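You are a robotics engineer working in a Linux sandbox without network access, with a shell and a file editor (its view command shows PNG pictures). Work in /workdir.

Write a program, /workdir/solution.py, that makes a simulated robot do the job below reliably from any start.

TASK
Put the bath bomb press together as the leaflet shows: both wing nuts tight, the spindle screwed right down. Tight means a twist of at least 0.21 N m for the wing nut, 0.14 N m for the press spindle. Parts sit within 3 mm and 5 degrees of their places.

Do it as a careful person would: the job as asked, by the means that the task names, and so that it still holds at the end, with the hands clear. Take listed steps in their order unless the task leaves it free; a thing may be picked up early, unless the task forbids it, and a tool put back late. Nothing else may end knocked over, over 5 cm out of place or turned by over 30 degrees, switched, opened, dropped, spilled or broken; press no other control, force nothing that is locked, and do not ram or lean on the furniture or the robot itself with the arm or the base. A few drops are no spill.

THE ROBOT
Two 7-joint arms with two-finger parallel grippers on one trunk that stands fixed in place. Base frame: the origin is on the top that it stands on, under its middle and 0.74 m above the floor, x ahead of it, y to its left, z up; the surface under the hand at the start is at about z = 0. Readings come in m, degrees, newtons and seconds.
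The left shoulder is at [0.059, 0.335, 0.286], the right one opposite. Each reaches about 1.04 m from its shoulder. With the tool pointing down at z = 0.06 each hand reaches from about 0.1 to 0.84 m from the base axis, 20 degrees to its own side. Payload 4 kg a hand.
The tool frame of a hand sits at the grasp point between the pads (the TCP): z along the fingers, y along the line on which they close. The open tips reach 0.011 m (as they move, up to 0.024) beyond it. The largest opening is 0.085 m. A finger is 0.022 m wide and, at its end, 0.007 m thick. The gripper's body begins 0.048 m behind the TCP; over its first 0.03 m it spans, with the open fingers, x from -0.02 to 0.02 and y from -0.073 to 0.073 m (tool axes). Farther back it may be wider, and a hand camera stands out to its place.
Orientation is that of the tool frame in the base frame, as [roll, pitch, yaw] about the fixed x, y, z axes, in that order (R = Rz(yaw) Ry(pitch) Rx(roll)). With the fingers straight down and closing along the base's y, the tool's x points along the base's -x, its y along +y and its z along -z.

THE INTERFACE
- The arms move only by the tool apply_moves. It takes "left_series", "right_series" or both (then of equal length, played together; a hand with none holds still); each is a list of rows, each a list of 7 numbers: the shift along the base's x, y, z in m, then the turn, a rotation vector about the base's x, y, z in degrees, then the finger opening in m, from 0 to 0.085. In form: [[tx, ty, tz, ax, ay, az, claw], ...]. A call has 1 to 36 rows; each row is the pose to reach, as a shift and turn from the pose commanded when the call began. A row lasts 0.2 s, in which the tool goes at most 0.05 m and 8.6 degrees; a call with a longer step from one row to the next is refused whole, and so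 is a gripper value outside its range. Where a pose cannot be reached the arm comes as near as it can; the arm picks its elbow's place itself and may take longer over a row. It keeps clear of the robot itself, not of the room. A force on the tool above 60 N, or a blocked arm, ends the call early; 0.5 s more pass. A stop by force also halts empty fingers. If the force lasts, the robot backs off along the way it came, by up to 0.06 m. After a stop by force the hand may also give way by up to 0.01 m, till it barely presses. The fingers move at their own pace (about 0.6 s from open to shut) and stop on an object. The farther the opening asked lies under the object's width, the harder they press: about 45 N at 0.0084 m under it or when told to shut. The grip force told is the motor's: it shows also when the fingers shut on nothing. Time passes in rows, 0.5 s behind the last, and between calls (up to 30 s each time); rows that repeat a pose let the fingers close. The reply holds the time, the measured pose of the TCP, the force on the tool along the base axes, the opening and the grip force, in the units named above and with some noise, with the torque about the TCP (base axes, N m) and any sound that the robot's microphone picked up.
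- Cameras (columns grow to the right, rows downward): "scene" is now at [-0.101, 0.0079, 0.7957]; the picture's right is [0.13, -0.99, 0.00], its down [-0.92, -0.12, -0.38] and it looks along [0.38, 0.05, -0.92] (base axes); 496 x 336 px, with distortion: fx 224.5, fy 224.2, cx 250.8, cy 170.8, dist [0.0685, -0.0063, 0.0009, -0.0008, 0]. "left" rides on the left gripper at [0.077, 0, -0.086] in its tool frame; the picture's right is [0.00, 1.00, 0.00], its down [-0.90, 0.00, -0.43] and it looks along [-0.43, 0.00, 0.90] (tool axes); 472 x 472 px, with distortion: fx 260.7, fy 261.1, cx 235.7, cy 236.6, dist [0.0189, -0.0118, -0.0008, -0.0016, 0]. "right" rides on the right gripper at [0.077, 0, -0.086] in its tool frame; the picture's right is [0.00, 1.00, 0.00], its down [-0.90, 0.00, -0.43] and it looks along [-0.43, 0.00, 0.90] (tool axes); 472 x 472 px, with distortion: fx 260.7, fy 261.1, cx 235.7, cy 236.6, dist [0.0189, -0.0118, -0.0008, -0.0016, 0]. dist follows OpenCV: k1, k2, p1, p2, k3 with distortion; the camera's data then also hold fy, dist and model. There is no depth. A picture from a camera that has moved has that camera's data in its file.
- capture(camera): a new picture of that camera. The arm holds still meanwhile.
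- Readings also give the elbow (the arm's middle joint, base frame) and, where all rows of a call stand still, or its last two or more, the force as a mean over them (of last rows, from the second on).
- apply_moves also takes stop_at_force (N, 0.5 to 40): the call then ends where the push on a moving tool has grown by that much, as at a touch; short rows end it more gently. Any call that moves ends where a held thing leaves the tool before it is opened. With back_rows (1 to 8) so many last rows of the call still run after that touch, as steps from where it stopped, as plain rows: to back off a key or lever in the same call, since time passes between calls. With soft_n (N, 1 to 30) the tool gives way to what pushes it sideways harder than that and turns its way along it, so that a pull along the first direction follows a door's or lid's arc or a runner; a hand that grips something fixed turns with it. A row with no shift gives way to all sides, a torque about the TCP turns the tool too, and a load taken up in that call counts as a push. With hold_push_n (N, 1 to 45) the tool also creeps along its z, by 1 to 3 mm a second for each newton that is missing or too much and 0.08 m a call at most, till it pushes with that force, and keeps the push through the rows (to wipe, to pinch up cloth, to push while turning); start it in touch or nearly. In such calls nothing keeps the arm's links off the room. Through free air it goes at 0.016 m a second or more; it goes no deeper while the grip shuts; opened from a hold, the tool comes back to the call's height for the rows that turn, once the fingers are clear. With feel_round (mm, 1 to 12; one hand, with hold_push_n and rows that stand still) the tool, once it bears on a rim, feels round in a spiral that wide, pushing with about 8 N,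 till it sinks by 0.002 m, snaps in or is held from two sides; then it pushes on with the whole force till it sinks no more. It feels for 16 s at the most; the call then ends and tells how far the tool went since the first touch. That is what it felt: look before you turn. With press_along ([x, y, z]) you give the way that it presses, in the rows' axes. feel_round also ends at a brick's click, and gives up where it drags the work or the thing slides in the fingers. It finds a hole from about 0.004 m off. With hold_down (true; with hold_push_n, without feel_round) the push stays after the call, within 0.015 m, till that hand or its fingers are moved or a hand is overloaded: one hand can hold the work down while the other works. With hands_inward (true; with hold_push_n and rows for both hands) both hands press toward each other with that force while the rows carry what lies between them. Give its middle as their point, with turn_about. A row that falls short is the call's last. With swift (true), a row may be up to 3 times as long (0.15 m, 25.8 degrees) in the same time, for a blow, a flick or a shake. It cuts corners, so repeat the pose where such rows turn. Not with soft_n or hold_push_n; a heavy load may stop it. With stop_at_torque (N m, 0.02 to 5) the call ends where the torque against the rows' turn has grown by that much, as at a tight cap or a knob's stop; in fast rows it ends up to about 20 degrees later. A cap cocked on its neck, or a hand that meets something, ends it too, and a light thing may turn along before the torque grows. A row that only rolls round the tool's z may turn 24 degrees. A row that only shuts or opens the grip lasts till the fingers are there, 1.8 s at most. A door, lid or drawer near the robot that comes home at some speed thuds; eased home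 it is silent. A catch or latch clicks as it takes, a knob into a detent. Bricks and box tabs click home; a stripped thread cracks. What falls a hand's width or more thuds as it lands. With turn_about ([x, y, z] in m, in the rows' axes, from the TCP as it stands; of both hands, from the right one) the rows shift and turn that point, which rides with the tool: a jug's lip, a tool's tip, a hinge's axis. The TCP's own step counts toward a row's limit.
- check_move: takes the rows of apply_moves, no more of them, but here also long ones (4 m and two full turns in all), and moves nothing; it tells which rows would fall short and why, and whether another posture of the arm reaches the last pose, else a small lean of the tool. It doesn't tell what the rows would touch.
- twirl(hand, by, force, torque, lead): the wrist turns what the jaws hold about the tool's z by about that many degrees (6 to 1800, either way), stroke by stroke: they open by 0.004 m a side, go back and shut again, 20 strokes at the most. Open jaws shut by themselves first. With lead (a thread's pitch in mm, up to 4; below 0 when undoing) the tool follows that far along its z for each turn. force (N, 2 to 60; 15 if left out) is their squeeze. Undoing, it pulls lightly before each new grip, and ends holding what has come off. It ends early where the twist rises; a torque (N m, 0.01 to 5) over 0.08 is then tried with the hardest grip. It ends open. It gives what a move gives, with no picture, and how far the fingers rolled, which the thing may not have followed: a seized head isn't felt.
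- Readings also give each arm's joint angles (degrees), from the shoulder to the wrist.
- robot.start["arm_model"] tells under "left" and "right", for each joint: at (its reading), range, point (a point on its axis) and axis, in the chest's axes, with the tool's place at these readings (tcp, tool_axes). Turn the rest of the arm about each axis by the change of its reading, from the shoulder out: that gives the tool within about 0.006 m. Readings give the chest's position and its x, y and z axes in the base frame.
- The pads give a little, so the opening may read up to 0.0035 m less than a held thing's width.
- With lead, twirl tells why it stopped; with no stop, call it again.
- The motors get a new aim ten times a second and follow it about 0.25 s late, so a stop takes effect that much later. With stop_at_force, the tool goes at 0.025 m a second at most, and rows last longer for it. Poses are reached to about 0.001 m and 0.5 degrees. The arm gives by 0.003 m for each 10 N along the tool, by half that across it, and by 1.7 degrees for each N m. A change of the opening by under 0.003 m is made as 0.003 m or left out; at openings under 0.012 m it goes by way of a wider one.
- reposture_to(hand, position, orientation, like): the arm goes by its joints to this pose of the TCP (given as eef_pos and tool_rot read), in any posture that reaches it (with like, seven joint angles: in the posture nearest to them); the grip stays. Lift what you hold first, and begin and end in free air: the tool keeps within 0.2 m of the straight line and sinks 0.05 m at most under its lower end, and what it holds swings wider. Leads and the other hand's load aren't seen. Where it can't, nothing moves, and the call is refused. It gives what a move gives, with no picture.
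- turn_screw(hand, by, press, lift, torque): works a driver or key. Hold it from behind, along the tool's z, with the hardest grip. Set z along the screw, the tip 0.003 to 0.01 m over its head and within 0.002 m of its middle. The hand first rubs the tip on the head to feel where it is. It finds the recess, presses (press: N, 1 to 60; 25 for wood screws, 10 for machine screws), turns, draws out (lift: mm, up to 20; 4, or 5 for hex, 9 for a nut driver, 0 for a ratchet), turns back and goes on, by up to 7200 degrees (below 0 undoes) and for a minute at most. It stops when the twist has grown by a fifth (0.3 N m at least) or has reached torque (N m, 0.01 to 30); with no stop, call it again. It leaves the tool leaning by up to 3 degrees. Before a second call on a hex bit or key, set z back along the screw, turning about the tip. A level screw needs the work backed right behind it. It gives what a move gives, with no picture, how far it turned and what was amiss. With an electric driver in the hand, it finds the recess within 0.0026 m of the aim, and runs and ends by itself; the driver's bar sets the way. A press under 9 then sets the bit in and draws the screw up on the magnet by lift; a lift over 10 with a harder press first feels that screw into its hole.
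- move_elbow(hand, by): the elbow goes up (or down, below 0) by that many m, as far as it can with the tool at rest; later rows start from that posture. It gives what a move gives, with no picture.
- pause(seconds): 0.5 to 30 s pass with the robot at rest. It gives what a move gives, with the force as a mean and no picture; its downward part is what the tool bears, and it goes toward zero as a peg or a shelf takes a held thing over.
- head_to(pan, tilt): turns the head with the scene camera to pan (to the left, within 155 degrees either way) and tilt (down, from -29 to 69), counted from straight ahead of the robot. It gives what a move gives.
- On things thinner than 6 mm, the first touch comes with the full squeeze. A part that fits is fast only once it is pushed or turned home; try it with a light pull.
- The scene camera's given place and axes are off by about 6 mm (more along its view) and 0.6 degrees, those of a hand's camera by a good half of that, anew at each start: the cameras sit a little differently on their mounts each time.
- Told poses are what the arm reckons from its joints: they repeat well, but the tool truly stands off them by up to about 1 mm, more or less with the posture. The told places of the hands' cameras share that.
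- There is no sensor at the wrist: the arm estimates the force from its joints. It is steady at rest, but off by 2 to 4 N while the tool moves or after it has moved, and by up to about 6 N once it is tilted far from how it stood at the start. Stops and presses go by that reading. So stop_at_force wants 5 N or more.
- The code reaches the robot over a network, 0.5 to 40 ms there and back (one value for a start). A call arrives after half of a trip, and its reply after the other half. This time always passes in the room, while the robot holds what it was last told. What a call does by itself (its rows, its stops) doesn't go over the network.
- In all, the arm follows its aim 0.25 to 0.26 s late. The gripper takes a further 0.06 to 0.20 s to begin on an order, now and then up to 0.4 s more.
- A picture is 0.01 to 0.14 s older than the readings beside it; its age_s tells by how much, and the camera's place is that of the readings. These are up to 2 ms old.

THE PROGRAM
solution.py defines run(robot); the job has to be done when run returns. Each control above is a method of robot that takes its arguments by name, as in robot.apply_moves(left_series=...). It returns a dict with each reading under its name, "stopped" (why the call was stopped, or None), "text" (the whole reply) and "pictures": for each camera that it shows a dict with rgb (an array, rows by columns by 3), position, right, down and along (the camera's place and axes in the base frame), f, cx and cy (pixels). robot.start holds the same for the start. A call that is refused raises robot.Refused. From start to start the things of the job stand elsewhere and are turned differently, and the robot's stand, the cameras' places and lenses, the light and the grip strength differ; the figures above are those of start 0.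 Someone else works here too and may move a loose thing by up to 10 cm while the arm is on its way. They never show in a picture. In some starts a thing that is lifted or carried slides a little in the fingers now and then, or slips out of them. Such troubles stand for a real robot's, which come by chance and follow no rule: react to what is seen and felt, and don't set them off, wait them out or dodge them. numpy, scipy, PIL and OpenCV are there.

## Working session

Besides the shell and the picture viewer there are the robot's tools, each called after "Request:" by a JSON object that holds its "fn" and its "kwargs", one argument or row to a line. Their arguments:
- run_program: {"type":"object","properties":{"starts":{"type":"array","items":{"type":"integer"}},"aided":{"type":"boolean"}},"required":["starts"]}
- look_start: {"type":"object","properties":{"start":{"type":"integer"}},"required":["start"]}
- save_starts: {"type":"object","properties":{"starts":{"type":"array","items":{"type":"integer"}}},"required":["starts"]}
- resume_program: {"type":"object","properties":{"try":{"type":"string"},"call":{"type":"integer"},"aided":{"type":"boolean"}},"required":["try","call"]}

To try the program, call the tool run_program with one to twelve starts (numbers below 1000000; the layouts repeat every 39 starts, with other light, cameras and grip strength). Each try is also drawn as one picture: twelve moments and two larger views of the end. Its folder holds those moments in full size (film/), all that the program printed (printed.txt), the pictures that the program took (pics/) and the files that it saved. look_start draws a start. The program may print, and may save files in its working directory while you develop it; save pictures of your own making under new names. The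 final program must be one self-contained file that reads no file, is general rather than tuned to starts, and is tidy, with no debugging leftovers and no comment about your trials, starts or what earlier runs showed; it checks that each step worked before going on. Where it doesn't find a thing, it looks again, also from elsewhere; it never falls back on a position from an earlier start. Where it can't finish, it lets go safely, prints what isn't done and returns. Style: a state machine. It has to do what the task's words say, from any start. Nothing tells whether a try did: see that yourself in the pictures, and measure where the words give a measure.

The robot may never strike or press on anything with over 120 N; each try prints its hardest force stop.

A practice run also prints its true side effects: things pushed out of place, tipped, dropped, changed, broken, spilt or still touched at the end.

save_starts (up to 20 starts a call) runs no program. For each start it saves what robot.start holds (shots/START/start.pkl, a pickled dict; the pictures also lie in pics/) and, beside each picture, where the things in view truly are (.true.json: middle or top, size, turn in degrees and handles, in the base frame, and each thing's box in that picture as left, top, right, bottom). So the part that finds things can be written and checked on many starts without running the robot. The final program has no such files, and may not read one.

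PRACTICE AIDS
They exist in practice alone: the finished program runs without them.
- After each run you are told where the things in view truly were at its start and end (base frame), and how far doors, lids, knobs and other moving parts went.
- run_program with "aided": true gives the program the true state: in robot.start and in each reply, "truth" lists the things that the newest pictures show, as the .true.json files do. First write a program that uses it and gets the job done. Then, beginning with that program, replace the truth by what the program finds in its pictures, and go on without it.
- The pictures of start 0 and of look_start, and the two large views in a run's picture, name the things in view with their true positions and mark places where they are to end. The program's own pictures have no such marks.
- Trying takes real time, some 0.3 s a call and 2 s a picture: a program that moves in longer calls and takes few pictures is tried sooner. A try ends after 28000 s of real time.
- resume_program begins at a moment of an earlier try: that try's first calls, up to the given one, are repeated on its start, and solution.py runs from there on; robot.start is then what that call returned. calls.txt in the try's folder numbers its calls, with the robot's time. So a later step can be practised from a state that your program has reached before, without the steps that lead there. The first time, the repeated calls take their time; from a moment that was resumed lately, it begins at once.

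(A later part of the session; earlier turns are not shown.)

```bash
cd /workdir && cat src/00_head.py src/10_geometry.py src/45_parts.py src/50_arm.py
```

```text
"""Assembles the bath bomb press."""

import copy
import functools
import itertools
import math
import typing

import cv2
import numpy as np
from scipy.spatial.transform import Rotation
# ---------------------------------------------------------------- geometry
# Lengths are in mm, angles in degrees; a pose is a 4 x 4 matrix.

X, Y, Z = np.eye(3)


def unit(v):
    return v / np.maximum(np.linalg.norm(v, axis=-1, keepdims=True), 1e-9)


def cross(a, b):
    return a[..., (1, 2, 0)] * b[..., (2, 0, 1)] - a[..., (2, 0, 1)] * b[..., (1, 2, 0)]


def turn(vector):
    return cv2.Rodrigues(np.radians(vector))[0]


def turn_of(matrix):
    return Rotation.from_matrix(matrix).as_rotvec(degrees=True)


def pose(place=(0, 0, 0), axes=None):
    result = np.eye(4)
    result[:3, 3] = place
    if axes is not None:
        result[:3, :3] = axes
    return result


def spun(vector):
    return pose(axes=turn(vector))


def inverse(p):
    return pose(-p[:3, :3].T @ p[:3, 3], p[:3, :3].T)


def carry(p, points):
    return np.asarray(points, float) @ p[:3, :3].T + p[:3, 3]


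def shifted(p, shift):
    return pose(p[:3, 3] + shift, p[:3, :3])


def apart(a, b):
    """Distance and angle between two poses."""
    return (np.linalg.norm(a[:3, 3] - b[:3, 3]),
            np.linalg.norm(turn_of(a[:3, :3] @ b[:3, :3].T)))


def between(a, b, share):
    return pose(a[:3, 3] + share * (b[:3, 3] - a[:3, 3]),
                turn(share * turn_of(b[:3, :3] @ a[:3, :3].T)) @ a[:3, :3])


def line(a, b, step, angle=8.0):
    """Poses on the straight way from a (left out) to b."""
    distance, swing = apart(a, b)
    count = max(1, math.ceil(max(distance / step, swing / angle)))
    return [between(a, b, k / count) for k in range(1, count + 1)]


def tilt_of(p):
    return math.degrees(math.acos(np.clip(p[2, 2], -1, 1)))


def yaw_of(p):
    return math.degrees(math.atan2(p[1, 0], p[0, 0]))


def wrap(angle, period=360.0):
    return (angle + period / 2) % period - period / 2


def swing_onto(a, b):
    """The least turn that takes direction a to direction b."""
    axis = cross(a, b)
    if np.linalg.norm(axis) < 1e-9 and a @ b < 0:
        return turn(180 * unit(cross(a, X if abs(a[0]) < 0.9 else Y)))
    return turn(unit(axis) * math.degrees(math.atan2(np.linalg.norm(axis), a @ b)))


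def pointing_down(yaw):
    """Tool axes with the fingers straight down and the camera on the side of yaw."""
    return turn(Z * yaw) @ np.diag([1.0, -1.0, -1.0])


def lean_and_yaw(tool):
    """A tool's axes as a yaw while pointing down, followed by a lean (a rotation vector)."""
    lean = swing_onto(-Z, tool[:3, 2])
    return turn_of(lean), yaw_of(lean.T @ tool[:3, :3])


def about(point, vector):
    """The motion that turns things about a point."""
    return pose(point) @ spun(vector) @ pose(-np.asarray(point))


class Solid:
    """A box, or a cylinder about its z (a tube if it has a bore)."""

    def __init__(self, frame, half, is_round=False, bore=0.0):
        self.frame, self.half = frame, np.asarray(half, float)
        self.is_round, self.bore = is_round, bore

    def at(self, p):
        return Solid(p @ self.frame, self.half, self.is_round, self.bore)

    def bounds(self):
        reach = np.abs(self.frame[:3, :3]) @ self.half
        return [*(self.frame[:3, 3] - reach).tolist(), *(self.frame[:3, 3] + reach).tolist()]

    def local(self, points):
        return (points - self.frame[:3, 3]) @ self.frame[:3, :3]

    def distance(self, points):
        x, y, z = np.abs(self.local(points)).T
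        if self.is_round:
            radius = np.hypot(x, y)
            gaps = [radius - self.half[0], self.bore - radius if self.bore else -1e3, z - self.half[2]]
        else:
            gaps = [x - self.half[0], y - self.half[1], z - self.half[2]]
        outside = np.sqrt(sum(np.maximum(gap, 0) ** 2 for gap in gaps))
        return outside + np.minimum(functools.reduce(np.maximum, gaps), 0)

    def hides(self, points, eye, slack=0.0):
        """Which of the points does the solid, shrunk by slack, hide from the eye?"""
        start = self.local(points)
        way = self.local(eye) - start
        way[np.abs(way) < 1e-9] = 1e-9
        half = np.maximum(self.half - slack, 0.01)
        flat = slice(2, 3) if self.is_round else slice(0, 3)
        ends = np.stack([(sign * half[flat] - start[:, flat]) / way[:, flat] for sign in (-1, 1)])
        enter, leave = np.maximum(ends.min(0).max(1), 0), np.minimum(ends.max(0).min(1), 1)
        if not self.is_round:
            return enter < leave
        a, b = (way[:, :2] ** 2).sum(1), (way[:, :2] * start[:, :2]).sum(1)

        def crossing(radius):
            root = np.sqrt(np.maximum(b * b - a * ((start[:, :2] ** 2).sum(1) - radius ** 2), 0))
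            return (-b - root) / a, (-b + root) / a

        first, last = crossing(half[0])
        enter, leave = np.maximum(enter, first), np.minimum(leave, last)
        if not self.bore:
            return enter < leave
        first, last = crossing(self.bore + slack)
        return (enter < leave) & ((enter < first) | (leave > last))

    def skin(self, spacing):
        """Points all over the surface."""
        def marks(h):
            return np.linspace(-h, h, max(2, math.ceil(2 * h / spacing) + 1))

        if self.is_round:
            radius, height = self.half[0], self.half[2]
            rings = [(radius, z) for z in marks(height)]
            rings += [(r, z) for r in np.arange(radius - spacing, self.bore, -spacing)
                      for z in (-height, height)]
            points = np.concatenate([circle(r, z, max(6, math.ceil(6.3 * r / spacing)))
                                     for r, z in rings])
        else:
            points = np.stack(np.meshgrid(*map(marks, self.half)), -1).reshape(-1, 3)
            points = points[(np.abs(points) >= self.half - 1e-6).any(1)]
        return carry(self.frame, points)


def circle(radius, z, count):
    angles = np.arange(count) * 2 * np.pi / count
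    return np.stack([radius * np.cos(angles), radius * np.sin(angles), np.full(count, z)], -1)


def box(xs, ys, zs):
    spans = np.array([xs, ys, zs], float)
    return Solid(pose(spans.mean(1)), np.abs(spans[:, 1] - spans[:, 0]) / 2)


def cylinder(radius, low, high, x=0.0, y=0.0, bore=0.0):
    return Solid(pose((x, y, (low + high) / 2)), (radius, radius, (high - low) / 2), True, bore)


def rod(a, b, radius):
    return Solid(pose((a + b) / 2, swing_onto(Z, unit(b - a))), (radius, radius, np.linalg.norm(b - a) / 2), True)


def clearance(points, solids, limit=40.0):
    """The least distance from the points to the solids, up to a limit."""
    low, high = points.min(0).tolist(), points.max(0).tolist()
    for solid in solids:
        x0, y0, z0, x1, y1, z1 = solid.bounds
        if max(x0 - high[0], y0 - high[1], z0 - high[2], low[0] - x1, low[1] - y1, low[2] - z1) < limit:
            limit = min(limit, float(solid.distance(points).min()))
    return limit
class Grip(typing.NamedTuple):
    """The pads take a part on both sides of a point of its axis."""
    height: float
    width: float
    yaws: tuple
    depth: float  # how far the fingertips reach past that point
    spare: float  # and how much of that may be given up

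    def tool(self, yaw, pitch):
        """The tool's pose in the part's frame."""
        return (pose(Z * self.height, turn(Z * yaw) @ turn(Y * pitch) @ pointing_down(0))
                @ pose(Z * (self.depth - tip_reach(self.width))))


class Thread(typing.NamedTuple):
    start: float  # the height of the part's foot where the thread takes
    pitch: float
    stroke: float  # the turn from one grip to the next
    opening: float  # that lets the fingers pass round the part
    twist: float  # N m to aim for, well above the least that counts as tight


class Kind(typing.NamedTuple):
    """A kind of part and how it goes into the press; heights are of its foot over the base's."""
    shape: Shape
    grips: tuple
    entry: float  # where it first meets the press
    seat: float
    period: float = 0.0  # the turn after which it looks the same, 0 if it is round
    flips: bool = False  # whether it is the same upside down
    usual: tuple = ((0, 0),)  # tilt and roll of the ways in which it is likely to lie
    fallen: tuple = ()  # and of those after a fall
    floors: tuple = (0.0, BOARD_TOP)
    drop: float = 0.0  # how far above its seat it is let go
    thread: Thread = None


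ALL_ROUND = tuple(range(0, 360, 20))
ON_AN_EDGE = ((0, 0), (13, 0))
KINDS = {
    "riser ring": Kind(RING, (Grip(7, 58, ALL_ROUND, 5, 6),), PIN_TOP, 16, flips=True,
                       usual=ON_AN_EDGE, fallen=((30, 0), (90, 0))),
    "lower die": Kind(LOWER_DIE, (Grip(21, 48, ALL_ROUND, 13, 7),), PIN_TOP, 30,
                      usual=ON_AN_EDGE, fallen=((90, 0), (180, 0))),
    "sleeve": Kind(SLEEVE, (Grip(44, 56, ALL_ROUND, 15, 9),), 68, 30, flips=True,
                   usual=ON_AN_EDGE, fallen=((90, 0),)),
    "upper die": Kind(UPPER_DIE, (Grip(40, 18, ALL_ROUND, 8.5, 6), Grip(16, 48, ALL_ROUND, 10, 6)), 92, 68,
                      usual=ON_AN_EDGE, fallen=((90, 0), (130, 0), (180, 0))),
    "spring": Kind(SPRING, (Grip(84, 20, ALL_ROUND, 12, 6),), STUD_TOP, 16, flips=True, fallen=((90, 0),), drop=17),
    "platen": Kind(PLATEN, (Grip(4, 40, (0, 180), 10, 10),), STUD_TOP, 118, 180, flips=True,
                   floors=(RAIL_TOP, 0.0)),
    "cross bar": Kind(CROSS_BAR, (Grip(7, 30, (0, 180), 11, 9),), STUD_TOP, SHOULDER, 180,
                      floors=(RAIL_TOP, 0.0)),
    "wing nut": Kind(WING_NUT, (Grip(5, 14, (0, 180), 3, 2), Grip(14, 33, (90, 270), 7, 6.3)),
                     STUD_TOP, 156, 180, usual=((0, 0), (90, 0), (90, 15), (90, -15)),
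                     thread=Thread(162, 1, 180, 44, 0.36)),
    "spindle": Kind(SPINDLE, (Grip(68, 41, tuple(range(0, 360, 60)), 13, 9),
                              Grip(68, 48, tuple(range(30, 360, 60)), 13, 8)),
                    160, 128, 60, usual=((0, 0), (90, 0), (76, 0)), fallen=((180, 0), (90, 30), (76, 30)),
                    thread=Thread(158, 4, 180, 64, 0.3))}

# The leaflet's steps: the part and its place along the base.
STEPS = (("riser ring", 0.0), ("lower die", 0.0), ("sleeve", 0.0), ("upper die", 0.0),
         *(("spring", x) for x in POSTS), ("platen", 0.0), ("cross bar", 0.0),
         *(("wing nut", x) for x in POSTS), ("spindle", 0.0))


def rests(shape, ways, floors, period):
    """Poses in which a shape rests on the floors, turned in steps that the search can tell apart."""
    step = np.clip(400 / np.abs(shape.skin[:, :2]).max(), 3.0, 15.0)
    poses = []
    for tilt, roll in ways:
        lying = spun(X * tilt) @ spun(Z * roll)
        low = carry(lying, shape.skin)[:, 2].min()
        yaws = np.arange(0, 360, 45 if 0 < tilt < 45 else min(step, 10)) if tilt % 180 else np.arange(0, period or 1, step)
        poses += [shifted(spun(Z * yaw) @ lying, Z * (floor - low)) for yaw in yaws for floor in floors]
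    return poses
# ---------------------------------------------------------------- moving an arm

JOINT_SLACK = 3.0


class Setback(Exception):
    """A step did not go as it should; the state machine looks again and retries."""


def rows_of(poses, start, opening):
    """Rows for the poses; their turns go on past a half turn without a jump."""
    rows, last = [], np.zeros(3)
    for p in poses:
        vector = turn_of(p[:3, :3] @ start[:3, :3].T)
        last = min(vector, vector - 360 * unit(vector), key=lambda v: np.linalg.norm(v - last))
        rows.append([*((p[:3, 3] - start[:3, 3]) / 1000).tolist(), *last.tolist(), opening / 1000])
    return rows


def paced(corners, step):
    """The way through the corners as rows no longer than step."""
    fine = [p for pair in itertools.pairwise(corners) for p in line(*pair, step / 4, 2.0)]
    kept = [corners[0]]
    for here, after in itertools.pairwise(fine):
        distance, swing = apart(after, kept[-1])
        if distance > step or swing > 8.0:
            kept.append(here)
    return [*kept[1:], corners[-1]]


class Arm:
    def __init__(self, rig, side):
        self.rig, self.side = rig, side
        start = rig.robot.start
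        chest = pose(1000 * np.array(start["chest position"]), np.array(start["chest axes"]).T)
        self.chain = Chain(start["arm_model"][side], chest)
        self.outward = 1.0 if side == "left" else -1.0
        self.home = pose((300, self.outward * 540, 330), pointing_down(self.outward * 50))
        self.opening = FULL_OPENING
        self.mount = self.white = None

    def reading(self, name):
        return np.array(self.rig.readings[f"{self.side}_{name}"], float)

    @property
    def pose(self):
        axes = Rotation.from_euler("xyz", self.reading("tool_rot"), degrees=True).as_matrix()
        return pose(1000 * self.reading("eef_pos"), axes)

    @property
    def width(self):
        return 1000 * float(self.reading("gripper_width"))

    @property
    def twist(self):
        return float(self.reading("ft_torque")[2])

    @property
    def solids(self):
        tool, elbow = self.pose, 1000 * self.reading("elbow")
        wrist = tool[:3, 3] - self.chain.hand * tool[:3, 2]
        hand = [solid.at(tool) for solid in finger_solids(self.width) + BODY_SOLIDS]
        return [*hand, rod(wrist, elbow, 55), rod(elbow, self.chain.shoulder, 55)]

    def snap(self):
        return self.rig.robot.capture(camera=self.side)["pictures"][self.side], self.pose, self.width

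    def calibrate(self, snaps):
        """Learns the camera's place and colour cast from pictures taken with the fingers open."""
        pictures = [picture for picture, _, _ in snaps]
        self.mount, seen = true_mount(pictures, inverse(snaps[0][1]) @ told_camera(pictures[0]))
        self.white = np.median([white_of(picture) for picture in pictures], 0)
        return seen > 0.5

    def view(self, snap=None):
        picture, tool, width = snap or self.snap()
        blinds = [solid.at(tool) for solid in finger_solids(width) + BODY_SOLIDS[:2]]
        return View(picture, tool @ self.mount, self.white, blinds)

    def play(self, poses, **options):
        """Goes through the poses, one a row; tells why it stopped, if it did."""
        aim = self.pose
        while poses:
            rows = rows_of(poses[:36], aim, self.opening)
            stopped = self.rig.call("apply_moves", **{self.side + "_series": rows}, **options)
            if stopped:
                return stopped
            aim, poses = poses[:36][-1], poses[36:]
        return None

    def move(self, goal, step=20.0, **options):
        return self.play(line(self.pose, goal, step), **options)

    def feel(self, goal, step, force, near=3.0):
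        """Goes toward the goal until something stands firmly in the way; tells how far it is short."""
        for _ in range(4):
            start = self.pose
            stopped = self.play(line(start, goal, step), stop_at_force=force)
            if not stopped or apart(self.pose, goal)[0] < near or apart(self.pose, start)[0] < 2:
                break
        return apart(self.pose, goal)[0]

    def settle(self, goal, weights=(1, 1, 0.3)):
        """Takes up the error that a move leaves; the joints move in small jerks, so it may take a few goes."""
        for _ in range(4):
            error = (self.pose - goal)[:3, 3]
            if np.linalg.norm(error * weights) < 0.4 and apart(self.pose, goal)[1] < 0.5:
                return
            self.play(line(self.pose, goal, 8.0))

    def set_opening(self, opening):
        self.opening = float(np.clip(opening, 0, FULL_OPENING))
        self.play([self.pose])

    def can_play(self, poses):
        every = math.ceil(len(poses) / 36)
        rows = rows_of(poses[::-1][::every][::-1], self.pose, self.opening)
        try:
            reply = self.rig.robot.check_move(**{self.side + "_series": rows})
        except self.rig.robot.Refused:
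            return False
        return "short" not in reply["text"]

    def slack(self, tools, solids=()):
        """The degrees that the joints have to spare on the way through the poses; below 0 if none."""
        least, last = 90.0, None
        for tool in tools:
            solved = self.chain.solve(tool)
            if solved is None or (last is not None and np.abs(solved[0] - last).max() > 120):
                return -1.0
            last, elbow, wrist = solved
            least = min(least, self.chain.slack(last) - JOINT_SLACK)
            if least < 0 or clearance(np.linspace(elbow, wrist, 8), solids, 70) < 60:
                return -1.0
        return least

    def effort(self, a, b):
        """The most that a joint has to turn between two poses."""
        solved = [self.chain.solve(p) for p in (a, b)]
        return np.abs(solved[0][0] - solved[1][0]).max() if all(solved) else 360.0

    def swings(self, goal):
        """The turns about the vertical that take the hand to the goal within its last joint's range."""
        start = self.pose
        bearings = [math.degrees(math.atan2(*(p[:3, 3] - self.chain.hand * p[:3, 2] - self.chain.shoulder)[1::-1]))
                    for p in (start, goal)]
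        joint_now, last_joint = (-self.chain.signs[6] * joints[6]
                                 for joints in (self.reading("joint angles"), self.chain.solve(goal)[0]))
        likely = wrap(bearings[1] - bearings[0]) + last_joint - joint_now
        swing = likely + wrap(lean_and_yaw(goal)[1] - lean_and_yaw(start)[1] - likely)
        return [swing] if abs(last_joint) < 135 else [swing, swing - math.copysign(360, last_joint)]

    def routes(self, goal, swing, solids, load):
        """Clear ways to the goal, lowest first: up, across (at need turning over the table's middle) and down."""
        opening = max(self.opening, self.width)

        def gap(tool):
            hand = hand_gap(tool, opening, solids)
            return hand if load is None else min(hand, clearance(carry(tool, load), solids, 25) + 8)

        start = self.pose
        (lean, yaw), (last_lean, _) = lean_and_yaw(start), lean_and_yaw(goal)
        shares = np.linspace(0, 1, 2 + int((abs(swing) + np.linalg.norm(last_lean - lean)) / 20))
        axes = [turn(lean + share * (last_lean - lean)) @ pointing_down(yaw + share * swing) for share in shares]
        margin = min(18.0, gap(start) - 1.5, gap(goal) - 1.5)
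        heights = np.arange(min(start[2, 3], goal[2, 3]), 460, 30)
        for by_the_middle, height in itertools.product((False, True), heights):
            a, b = (p[:3, 3] + Z * max(0, height - p[2, 3]) for p in (start, goal))
            across = [pose(a + share * (b - a), r) for share, r in zip(shares, axes)]
            if by_the_middle:
                middle = (340, np.clip(a[1] + b[1], -400, 400) / 3, height)
                across = [across[0], *(pose(middle, r) for r in axes), across[-1]]
            corners = [start, *across, goal]
            way = paced(corners, 14.0)
            ends = [min(apart(p, start)[0], apart(p, goal)[0]) for p in way]
            if (all(gap(p) >= min(18.0, max(margin, end / 6)) for p, end in zip(way, ends))
                    and all(map(self.chain.solve, way))):
                yield corners

    def travel(self, goal, solids, then=(), load=None):
        """Goes round the solids to the goal, in a posture that also serves the poses after it."""
        if self.chain.solve(goal) is None:
            raise Setback(f"the {self.side} arm cannot reach its goal")
        choices = (itertools.islice(self.routes(goal, swing, solids, load), 0, 9, 2) for swing in self.swings(goal))
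        for corners in itertools.chain.from_iterable(choices):
            way = paced(corners, 40.0 if load is None else 28.0)
            if self.can_play([*way, *then]):
                self.play(way)
                break
        else:
            self.detour(goal, solids, then, load)
        distance, swing = apart(self.pose, goal)
        if distance > 5 or swing > 3:
            raise Setback(f"the {self.side} arm did not arrive")
        sag = self.chain.solve(goal)[1][2] - 1000 * self.reading("elbow")[2]
        if sag > 15:
            self.rig.call("move_elbow", hand=self.side, by=sag / 1000)

    def detour(self, goal, solids, then, load):
        """Changes the posture high above the work, then comes down to the goal."""
        a, b = (shifted(p, Z * max(0, 360 - p[2, 3])) for p in (self.pose, goal))
        solved = self.chain.solve(b)
        if solved is None or self.move(a):
            return
        angles = Rotation.from_matrix(b[:3, :3]).as_euler("xyz", degrees=True)
        try:
            self.rig.call("reposture_to", hand=self.side, position=(b[:3, 3] / 1000).tolist(),
                          orientation=angles.tolist(), like=solved[0].tolist())
        except self.rig.robot.Refused:
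            return
        way = line(self.pose, goal, 28.0)
        if self.can_play([*way, *then]):
            self.play(way)


class Rig:
    """The robot, with its newest readings."""

    def __init__(self, robot):
        self.robot, self.readings = robot, robot.start
        self.arms = (Arm(self, "left"), Arm(self, "right"))

    def other(self, arm):
        return self.arms[arm is self.arms[0]]

    def call(self, name, **arguments):
        self.readings = getattr(self.robot, name)(**arguments)
        return self.readings["stopped"]
```

```bash
cd /workdir && cat src/60_scene.py src/70_plans.py
```

```text
# ---------------------------------------------------------------- what stands where

TABLE = box((-1000, 2000), (-1500, 1500), (-100, 0))
TRUNK = [cylinder(48, 0, 110), cylinder(35, 110, 900), cylinder(52, 0, 340, 59, 335), cylinder(52, 0, 340, 59, -335)]
WORKSPACE = ((80, -520), (620, 660))
FLAT = (6, 6, 1.5, 0.3, 0.3, 4)
LOOSE = (5, 5, 4, 8, 8, 10)
CLOSE = (8, 5, 3.5, 2.5, 1.5, 1.5)


class Thing:
    def __init__(self, name, shape):
        self.name, self.shape, self.pose = name, shape, None

    @property
    def solids(self):
        return [] if self.pose is None else self.shape.at(self.pose)

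    @property
    def middle(self):
        return carry(self.pose, self.shape.middle)


class Part(Thing):
    def __init__(self, name):
        super().__init__(name, KINDS[name].shape)
        self.kind, self.in_press = KINDS[name], False

    def squared(self, p):
        """Of the poses that look like p, the most upright; a round part's y comes to lie level."""
        if self.kind.flips and p[2, 2] < 0:
            p = p @ about(self.shape.middle, X * 180)
        if self.kind.period == 0 and tilt_of(p) > 0.1:
            p = p @ spun(Z * math.degrees(math.atan2(p[2, 1], p[2, 0])))
        return p


class Scene:
    def __init__(self):
        self.base, self.leaflet = Thing("base", BASE), Thing("leaflet", LEAFLET)
        self.bar_board, self.die_board = Thing("bar board", BAR_BOARD), Thing("die board", DIE_BOARD)
        self.parts = [Part(name) for name, _ in STEPS]

    def solids(self, without=None):
        things = [self.base, self.leaflet, self.bar_board, self.die_board, *self.parts]
        return [TABLE, *TRUNK, *(s for thing in things if thing is not without for s in thing.solids)]

    def screens(self, thing, reach=260.0):
        """The solids near a thing that may hide it."""
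        return [s for s in self.solids(thing)[1:] if s.distance(thing.middle) < reach]

    def put_base(self, p):
        """Sets the base's pose; what sits in the press goes with it."""
        for part in self.parts:
            if part.in_press:
                part.pose = p @ inverse(self.base.pose) @ part.pose
        self.base.pose = p

    def taken(self, part):
        """The room that the other parts fill."""
        return [Solid(s.frame, s.half, s.is_round) for other in self.parts if other is not part for s in other.solids]

    def plausible(self, part, p):
        """From 1 down to 0 for a loose part at a pose where it would stand in something else."""
        grounds = [TABLE, *(s for thing in (self.base, self.bar_board, self.die_board) for s in thing.solids[:1])]
        room = clearance(carry(p, part.shape.middle)[None], self.taken(part))
        return ramp(clearance(carry(p, part.shape.skin), grounds), -6, -2.5) * (room > 2)

    def judge(self, thing, start, views, spread, reaches=(4, 3, 2, 1.5), axes=None):
        """Fits a thing; gives how well the views bear it out, and its pose."""
        others = [s for s in self.solids(thing)[1:] if s.distance(carry(start, thing.shape.middle)) < 200]
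        found = fit(thing.shape, start, views, spread, reaches, others, axes)
        merit = found.support * thing.shape.colour_match(found.pose, views, others)
        if isinstance(thing, Part) and not thing.in_press:
            merit *= self.plausible(thing, found.pose)
        return merit, found.pose

    def best(self, thing, guesses, views, spread, reaches=(4, 3, 2, 1.5)):
        judged = [self.judge(thing, guess, views, spread, reaches) for guess in guesses]
        return max(judged, key=lambda j: j[0], default=(0.0, None))

    def find_fixture(self, thing, search, poses, taken, least):
        merit, p = self.best(thing, search.guesses(thing.shape, poses, 4, taken), search.views, FLAT)
        return p if merit > least else None

    def find_base(self, search):
        p = self.find_fixture(self.base, search, rests(BASE, [(0, 0)], [0], 180), self.leaflet.solids, 0.2)
        if p is not None:
            turned = self.base.pose is not None and p[:3, 0] @ self.base.pose[:3, 0] < 0
            self.put_base(p @ spun(Z * 180 * turned))
        return p is not None

    def find_part(self, part, search, hunches=(), reaches=(4, 3, 2, 1.5)):
        """The merit and pose of the best match for a part, tried in its usual ways of lying first."""
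        kind, taken = part.kind, [*TRUNK, *self.leaflet.solids, *self.taken(part)]
        best = self.best(part, hunches, search.views, LOOSE, reaches)
        for ways in (kind.usual, kind.fallen):
            guesses = [guess for way in ways for guess in search.guesses(
                kind.shape, rests(kind.shape, [way], kind.floors, kind.period), 3, taken)]
            best = max(best, self.best(part, guesses, search.views, LOOSE, reaches), key=lambda j: j[0])
            if best[0] > 0.22:
                break
        return best

    def find_near(self, part, views):
        """Finds a part in close views, at or round its last place; gives the merit."""
        at, screens = part.middle[:2], [*TRUNK, *self.base.solids, *self.leaflet.solids]
        best = self.judge(part, part.pose, views, LOOSE, CLOSE)
        for reach, enough in ((12, 0.5), (130, 0.22)):
            if best[0] < enough:
                found = self.find_part(part, Search(views, at - reach, at + reach, screens), reaches=CLOSE)
                best = max(best, found, key=lambda j: j[0])
        if best[0] > 0.2:
            part.pose = part.squared(self.levelled(part, *best, views))
        return best[0]

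    def levelled(self, part, merit, p, views):
        """A pose that stands or lies exactly level, if the views bear that out about as well as p."""
        tilt = 90 * round(tilt_of(p) / 90)
        if abs(tilt - tilt_of(p)) > 400 / (np.abs(part.shape.skin[:, :2]).max() + 15):
            return p
        hinge = unit(cross(Z, p[:3, 2] + 1e-6 * X))
        start = about(carry(p, part.shape.middle), hinge * (tilt - tilt_of(p))) @ p
        spread = (5, 5, 4, 0.05, 8 if tilt == 90 else 0.05, 10)
        level = self.judge(part, start, views, spread, (3, 2, 1.5), np.stack([hinge, cross(Z, hinge), Z], 1))
        return level[1] if level[0] > 0.85 * merit else p

    def find_springs(self, search):
        """Looks on the pegs first, which also tells which way round their board lies."""
        springs = [part for part in self.parts if part.name == "spring" and not part.in_press]
        boards = [] if self.die_board.pose is None else [self.die_board.pose @ spun(Z * yaw) for yaw in (0, 180)]
        pegs = [board @ pose((*at, BOARD_TOP)) for board in boards for at in SPRING_PEGS]
        for spring in springs:
            self.adopt(spring, *self.find_part(spring, search, pegs))
        feet = [spring.pose[:3, 3] for spring in springs if spring.pose is not None]
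        self.die_board.pose = min(boards, default=None, key=lambda p: sum(
            clearance(foot[None], DIE_BOARD.at(p)[1:]) for foot in feet) - p[0, 1])

    @staticmethod
    def adopt(part, merit, p):
        part.pose = part.squared(p) if merit > 0.13 else None

    def read(self, views):
        """Finds everything that is not in the press yet, the surest things first."""
        if self.leaflet.pose is None:
            facing = [spun(Z * yaw) for yaw in range(-120, -59, 2)]
            self.leaflet.pose = self.find_fixture(
                self.leaflet, Search(views, (380, -300), (680, 420), TRUNK), facing, [], 0.1)
        search = Search(views, *WORKSPACE, TRUNK + self.leaflet.solids)
        self.find_base(search)
        loose = [part for part in self.parts if not part.in_press]
        for thing in (*loose, self.bar_board, self.die_board):
            thing.pose = None
        for name in ("cross bar", "platen", "sleeve", "spindle", "riser ring", "upper die", "lower die", "wing nut"):
            for part in loose:
                if part.name == name:
                    self.adopt(part, *self.find_part(part, search))
        for board, period in ((self.bar_board, 360), (self.die_board, 180)):
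            board.pose = self.find_fixture(
                board, search, rests(board.shape, [(0, 0)], [0], period), self.bar_board.solids, 0.15)
        self.find_springs(search)
# ---------------------------------------------------------------- planning grasps

LEAST_GAP = 3.5
MOST_LEAN = 62.0
STANDOFF = 75.0


class Site(typing.NamedTuple):
    """Where a part is to be set down."""
    pose: np.ndarray
    depth: float = 0.0  # how far it slides down into its place
    period: float = 0.0  # the turn after which it fits again, 0 if any turn will do
    in_press: bool = False
    stroke: float = 0.0  # how far the hand must be able to turn it clockwise there
    lean: float = MOST_LEAN  # how far the hand may lean there
    tilt: float = 0.5  # and how far the part, to allow for that


class Grasps(typing.NamedTuple):
    """Tool poses that take a part in the same way."""
    cost: float
    width: float
    spare: float  # how far the tool may be raised
    pose: np.ndarray  # the part's
    tools: list


class Plan(typing.NamedTuple):
    cost: float
    arm: Arm
    grasps: Grasps
    tool: np.ndarray
    opening: float
    site: Site


def backed(tool, distance):
    return tool @ pose(-Z * distance)


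def lean_of(tool):
    return 180 - tilt_of(tool)


def lean_cost(lean):
    return lean / 6 + (lean / 30) ** 2


def crowding(arm, tools, opening, solids):
    """A cost for how tight it is for the hand and the joints at the poses, the last the deepest."""
    slack = arm.slack(tools, solids)
    if slack < 0:
        return math.inf
    gap = 18.0
    for tool in (shifted(tools[-1], 10 * Z), *tools[:-1]):
        gap = hand_gap(tool, opening, solids, gap)
        if gap < LEAST_GAP:
            return math.inf
    if hand_gap(tools[-1], opening, solids, LEAST_GAP) < LEAST_GAP - 0.1:
        return math.inf
    return ((18 - gap) / 6) ** 2 + (max(0.0, 25 - slack) / 14) ** 2


def berth(arm, shape, held, width, site, solids, good_enough=0.0):
    """The cheapest way to turn a held part at a site: its cost and the part's pose."""
    lean = lean_and_yaw(inverse(held))[0]
    excess = np.linalg.norm(lean) - site.lean
    lie = spun(-unit(lean) * (max(excess, 0) if site.tilt > 1 else 0))
    lie[:3, 3] = -np.r_[carry(lie, shape.middle)[:2], carry(lie, shape.skin)[:, 2].min()]
    places = [site.pose @ spun(Z * spin) @ lie for spin in np.arange(0, 360, site.period or 20)]
    best = (math.inf, None)
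    for place in sorted(places, key=lambda place: apart(place @ inverse(held), arm.pose)[1]):
        tool = place @ inverse(held)
        cost = apart(tool, arm.pose)[1] / 300
        if best[0] < max(cost, good_enough):
            break
        above = shifted(tool, Z * (site.depth + 45))
        if site.stroke:
            tools = [about(place[:3, 3], -Z * by) @ tool for by in np.linspace(site.stroke, 0, 7)]
            tools.insert(-1, above)
        else:
            tools = [above, shifted(tool, Z * (site.depth / 2 + 10)), backed(tool, 35), tool]
        best = min(best, (cost + crowding(arm, tools, width + 10, solids), place), key=lambda b: b[0])
    return best


def pick_poses(part, p, grip, pitch):
    """Tool poses that take a part at pose p from above or from a slant, with level fingers if it lies."""
    lying = 45 < tilt_of(p) < 135
    for yaw in (0, 180) if lying and not part.kind.period else grip.yaws:
        tool = p @ grip.tool(yaw, pitch)
        if abs(tool[2, 1]) < 0.45:
            if lying:
                level = swing_onto(tool[:3, 1], unit(tool[:3, 1] * [1, 1, 0]))
                lower = abs(tool[2, 1]) * grip.width / 2
                tool = shifted(about(carry(p, Z * grip.height), turn_of(level)) @ tool, -Z * lower)
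            if lean_of(tool) < MOST_LEAN:
                yield tool


def true_grasps(part, site):
    """Grasps by a part's own grips that allow for the leans of a site."""
    poses = [part.pose]
    if part.kind.flips and tilt_of(part.pose) > 60:
        poses.append(part.pose @ about(part.shape.middle, X * 180))
    for p, (rank, grip), pitch in itertools.product(poses, enumerate(part.kind.grips), np.arange(-172.5, 181, 7.5)):
        tools = list(pick_poses(part, p, grip, pitch)) if abs(pitch) <= site.lean + site.tilt else []
        if tools:
            cost = 2 * rank + lean_cost(min(map(lean_of, tools))) + lean_cost(min(abs(pitch), site.lean))
            yield Grasps(cost, grip.width, grip.spare, p, tools)


def rough_grasps(part):
    """Grasps from above across any two facing sides of a part, good for moving it as it lies."""
    for yaw, offset in itertools.product(range(0, 180, 15), range(-30, 31, 5)):
        frame = pose(part.middle, pointing_down(yaw)) @ pose(X * offset)
        points = carry(inverse(frame) @ part.pose, part.shape.skin)
        points = points[np.abs(points[:, 0]) < 11.5]
        if len(points) < len(part.shape.skin) / 12:
            continue
        low, high = points[:, 1].min(), points[:, 1].max()
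        a, b = points[points[:, 1] < low + 1.2], points[points[:, 1] > high - 1.2]
        askew = np.maximum(np.maximum(a.min(0) - b.max(0), b.min(0) - a.max(0)), 0)[::2].max() / (high - low)
        on_edge = min(a[:, 0].max(), b[:, 0].max(), -a[:, 0].min(), -b[:, 0].min()) < -8
        if 8 < high - low < 66 and askew < 0.3 and not on_edge:
            tips = max(a[:, 2].min(), b[:, 2].min()) + 10
            for lean in (0, 12, -12):
                tool = backed(frame @ pose((0, (low + high) / 2, tips), turn(Y * lean)), tip_reach(high - low))
                yield Grasps(abs(offset) / 6 + 15 * askew + lean_cost(abs(lean)), high - low, 8, part.pose,
                             [tool, tool @ spun(Z * 180)])


def best_pick(arm, shape, grasps, solids):
    """Of tool poses round a part, the one with the most room: its cost, itself and the opening."""
    best, own = (math.inf, None, None), shape.at(grasps.pose)
    for tool in sorted(grasps.tools, key=lambda tool: apart(tool, arm.pose)[1]):
        least, raised = apart(tool, arm.pose)[1] / 400, 0.0
        if least >= best[0] or arm.slack([tool]) < 0:
            continue
        while raised <= grasps.spare:
            lack = LEAST_GAP - min(hand_gap(shifted(tool, Z * raised), grasps.width, solids, LEAST_GAP),
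                                   hand_gap(shifted(tool, Z * raised), grasps.width + 5, own, LEAST_GAP + 1) - 1)
            if lack < 0.05:
                break
            raised += max(lack, 0.2)
        else:
            continue
        tool = shifted(tool, Z * raised)
        way = [shifted(tool, 60 * Z), backed(tool, STANDOFF), backed(tool, 40), tool]
        for extra, room in ((0.0, 16), (1.5, 9), (4.0, 5)):
            cost = least + extra + 6 * raised / grasps.spare
            if cost < best[0]:
                cost += crowding(arm, way, grasps.width + room, solids)
                best = min(best, (cost, tool, grasps.width + room), key=lambda b: b[0])
    return best


def plan_grasp(arms, part, choices, sites, solids):
    """The cheapest of the grasps that also lets the part be set down at one of the sites; or None."""
    options = [(grasps.cost + max(0.0, np.linalg.norm((part.middle - arm.chain.shoulder)[:2]) - 400) / 80, arm, grasps)
               for grasps in choices for arm in arms]
    best = Plan(math.inf, *[None] * 5)
    for least, arm, grasps in sorted(options, key=lambda option: option[0]):
        if least + 2 >= best.cost:
            break
        cost, tool, opening = best_pick(arm, part.shape, grasps, solids)
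        for site in sites:
            if least + cost + 1 < best.cost:
                held = inverse(tool) @ grasps.pose
                total = least + cost + berth(arm, part.shape, held, grasps.width, site, solids, 2.0)[0]
                best = min(best, Plan(total, arm, grasps, tool, opening, site), key=lambda plan: plan.cost)
    return best if best.arm else None


def plan_push(arms, part, solids):
    """An arm and two poses between which its shut fingers shove a part to where it has more room; or None."""
    skin, options = carry(part.pose, part.shape.skin), []
    upright = [solid for solid in solids if solid.bounds[5] > skin[:, 2].min() + 2.5]
    for yaw, length in itertools.product(range(0, 360, 20), (25, 45)):
        way = turn(Z * yaw) @ X
        gaps = [clearance(skin + way * length * share, upright) for share in (0, 0.3, 0.6, 1)]
        if min(gaps[1:]) >= min(gaps[0], 2) and gaps[-1] > 8:
            options.append((length / 5 - gaps[-1], yaw, length, way))
    for _, yaw, length, way in sorted(options, key=lambda option: option[0]):
        ahead, aside = (skin - part.middle) @ way, (skin - part.middle) @ cross(Z, way)
        for height in np.arange(skin[:, 2].min() + 2, skin[:, 2].max() - 3):
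            touched = (np.abs(aside) < 9) & (skin[:, 2] > height + 2)
            if not touched.any():
                break
            tips = part.middle * [1, 1, 0] + Z * height + way * (ahead[touched].min() - 7.5)
            for arm, spin, lean in itertools.product(arms, (90, -90), (0, 15, -15)):
                tool = backed(pose(tips, pointing_down(yaw + spin) @ turn(Y * lean)), tip_reach(0) + abs(lean) / 5)
                start, end = shifted(tool, -way * 5), shifted(tool, way * length)
                way_in = [shifted(start, 70 * Z), start]
                if (min(hand_gap(p, 0, solids) for p in (start, tool, end)) >= LEAST_GAP + 1
                        and crowding(arm, way_in, 0, solids + part.solids) < math.inf and arm.slack([start, end]) >= 0):
                    return arm, start, end
    return None


def in_sight(arm, tool, point, solids):
    eye = carry(tool, arm.mount[:3, 3])
    return clearance(np.linspace(eye, point + 30 * unit(eye - point), 20), solids, 8) > 5


def lookouts(arm, point, solids, distances=(85, 125, 180)):
    """Up to two poses from which the hand's camera sees a point from different sides."""
    options = []
    for yaw, lean, distance in itertools.product(range(0, 360, 30), (0, 20, -20, 40, -40), distances):
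        tool = backed(pose(point, pointing_down(yaw) @ turn(Y * lean)), distance)
        options.append((distance / 30 + abs(lean) / 15, tool))
    chosen, sights = [], []
    for _ in range(2):
        last = chosen[0] if chosen else arm.pose
        for _, tool in sorted(options, key=lambda option: option[0] + arm.effort(last, option[1]) / 90):
            sight = unit(carry(tool, arm.mount[:3, 3]) - point)
            if (all(sight @ other < 0.87 for other in sights) and arm.slack([tool], solids) > 3
                    and hand_gap(tool, FULL_OPENING, solids) > 20 and in_sight(arm, tool, point, solids)):
                chosen.append(tool)
                sights.append(sight)
                break
    return chosen


def vantage(arm, tool, point, opening, solids, load=None):
    """A pose from which the camera sees a point from another side than it does from the given one."""
    for lift, swing in itertools.product((0, 40, 90, 150), (65, -65, 40, -40, 100, -100)):
        p = shifted(about(point, Z * swing) @ tool, Z * lift)
        if (arm.slack([p, tool], solids) >= 0 and hand_gap(p, opening, solids) >= 15
                and in_sight(arm, p, point, solids) and (load is None or clearance(carry(p, load), solids) > 10)):
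            return p
    return shifted(tool, 70 * Z)


def free_spots(scene, part, arm):
    """Places on the bare table between the boards' ends, with room round them and in easy reach."""
    across = [board.middle[1] for board in (scene.bar_board, scene.base, scene.die_board) if board.pose is not None]
    grid = np.stack(np.meshgrid(np.arange(160, 540, 20), np.arange(min(across) - 200, max(across) + 140, 20), [4.0]),
                    -1).reshape(-1, 3)
    room = np.min([solid.distance(grid) for solid in scene.solids(part)[1:]], 0)
    reach = np.linalg.norm((grid - arm.chain.shoulder)[:, :2], axis=1)
    merit = np.minimum(room, 90) - np.linalg.norm(grid - part.middle, axis=1) / 10 - np.maximum(320 - reach, 0)
    merit[(room < np.abs(part.shape.skin - part.shape.middle).max() + 18) | (reach < 285) | (reach > 560)] = -math.inf
    spots = []
    while len(spots) < 3 and merit.max() > -math.inf:
        spots.append(grid[merit.argmax()] * [1, 1, 0])
        merit[np.linalg.norm(grid - spots[-1], axis=1) < 80] = -math.inf
    return spots
```

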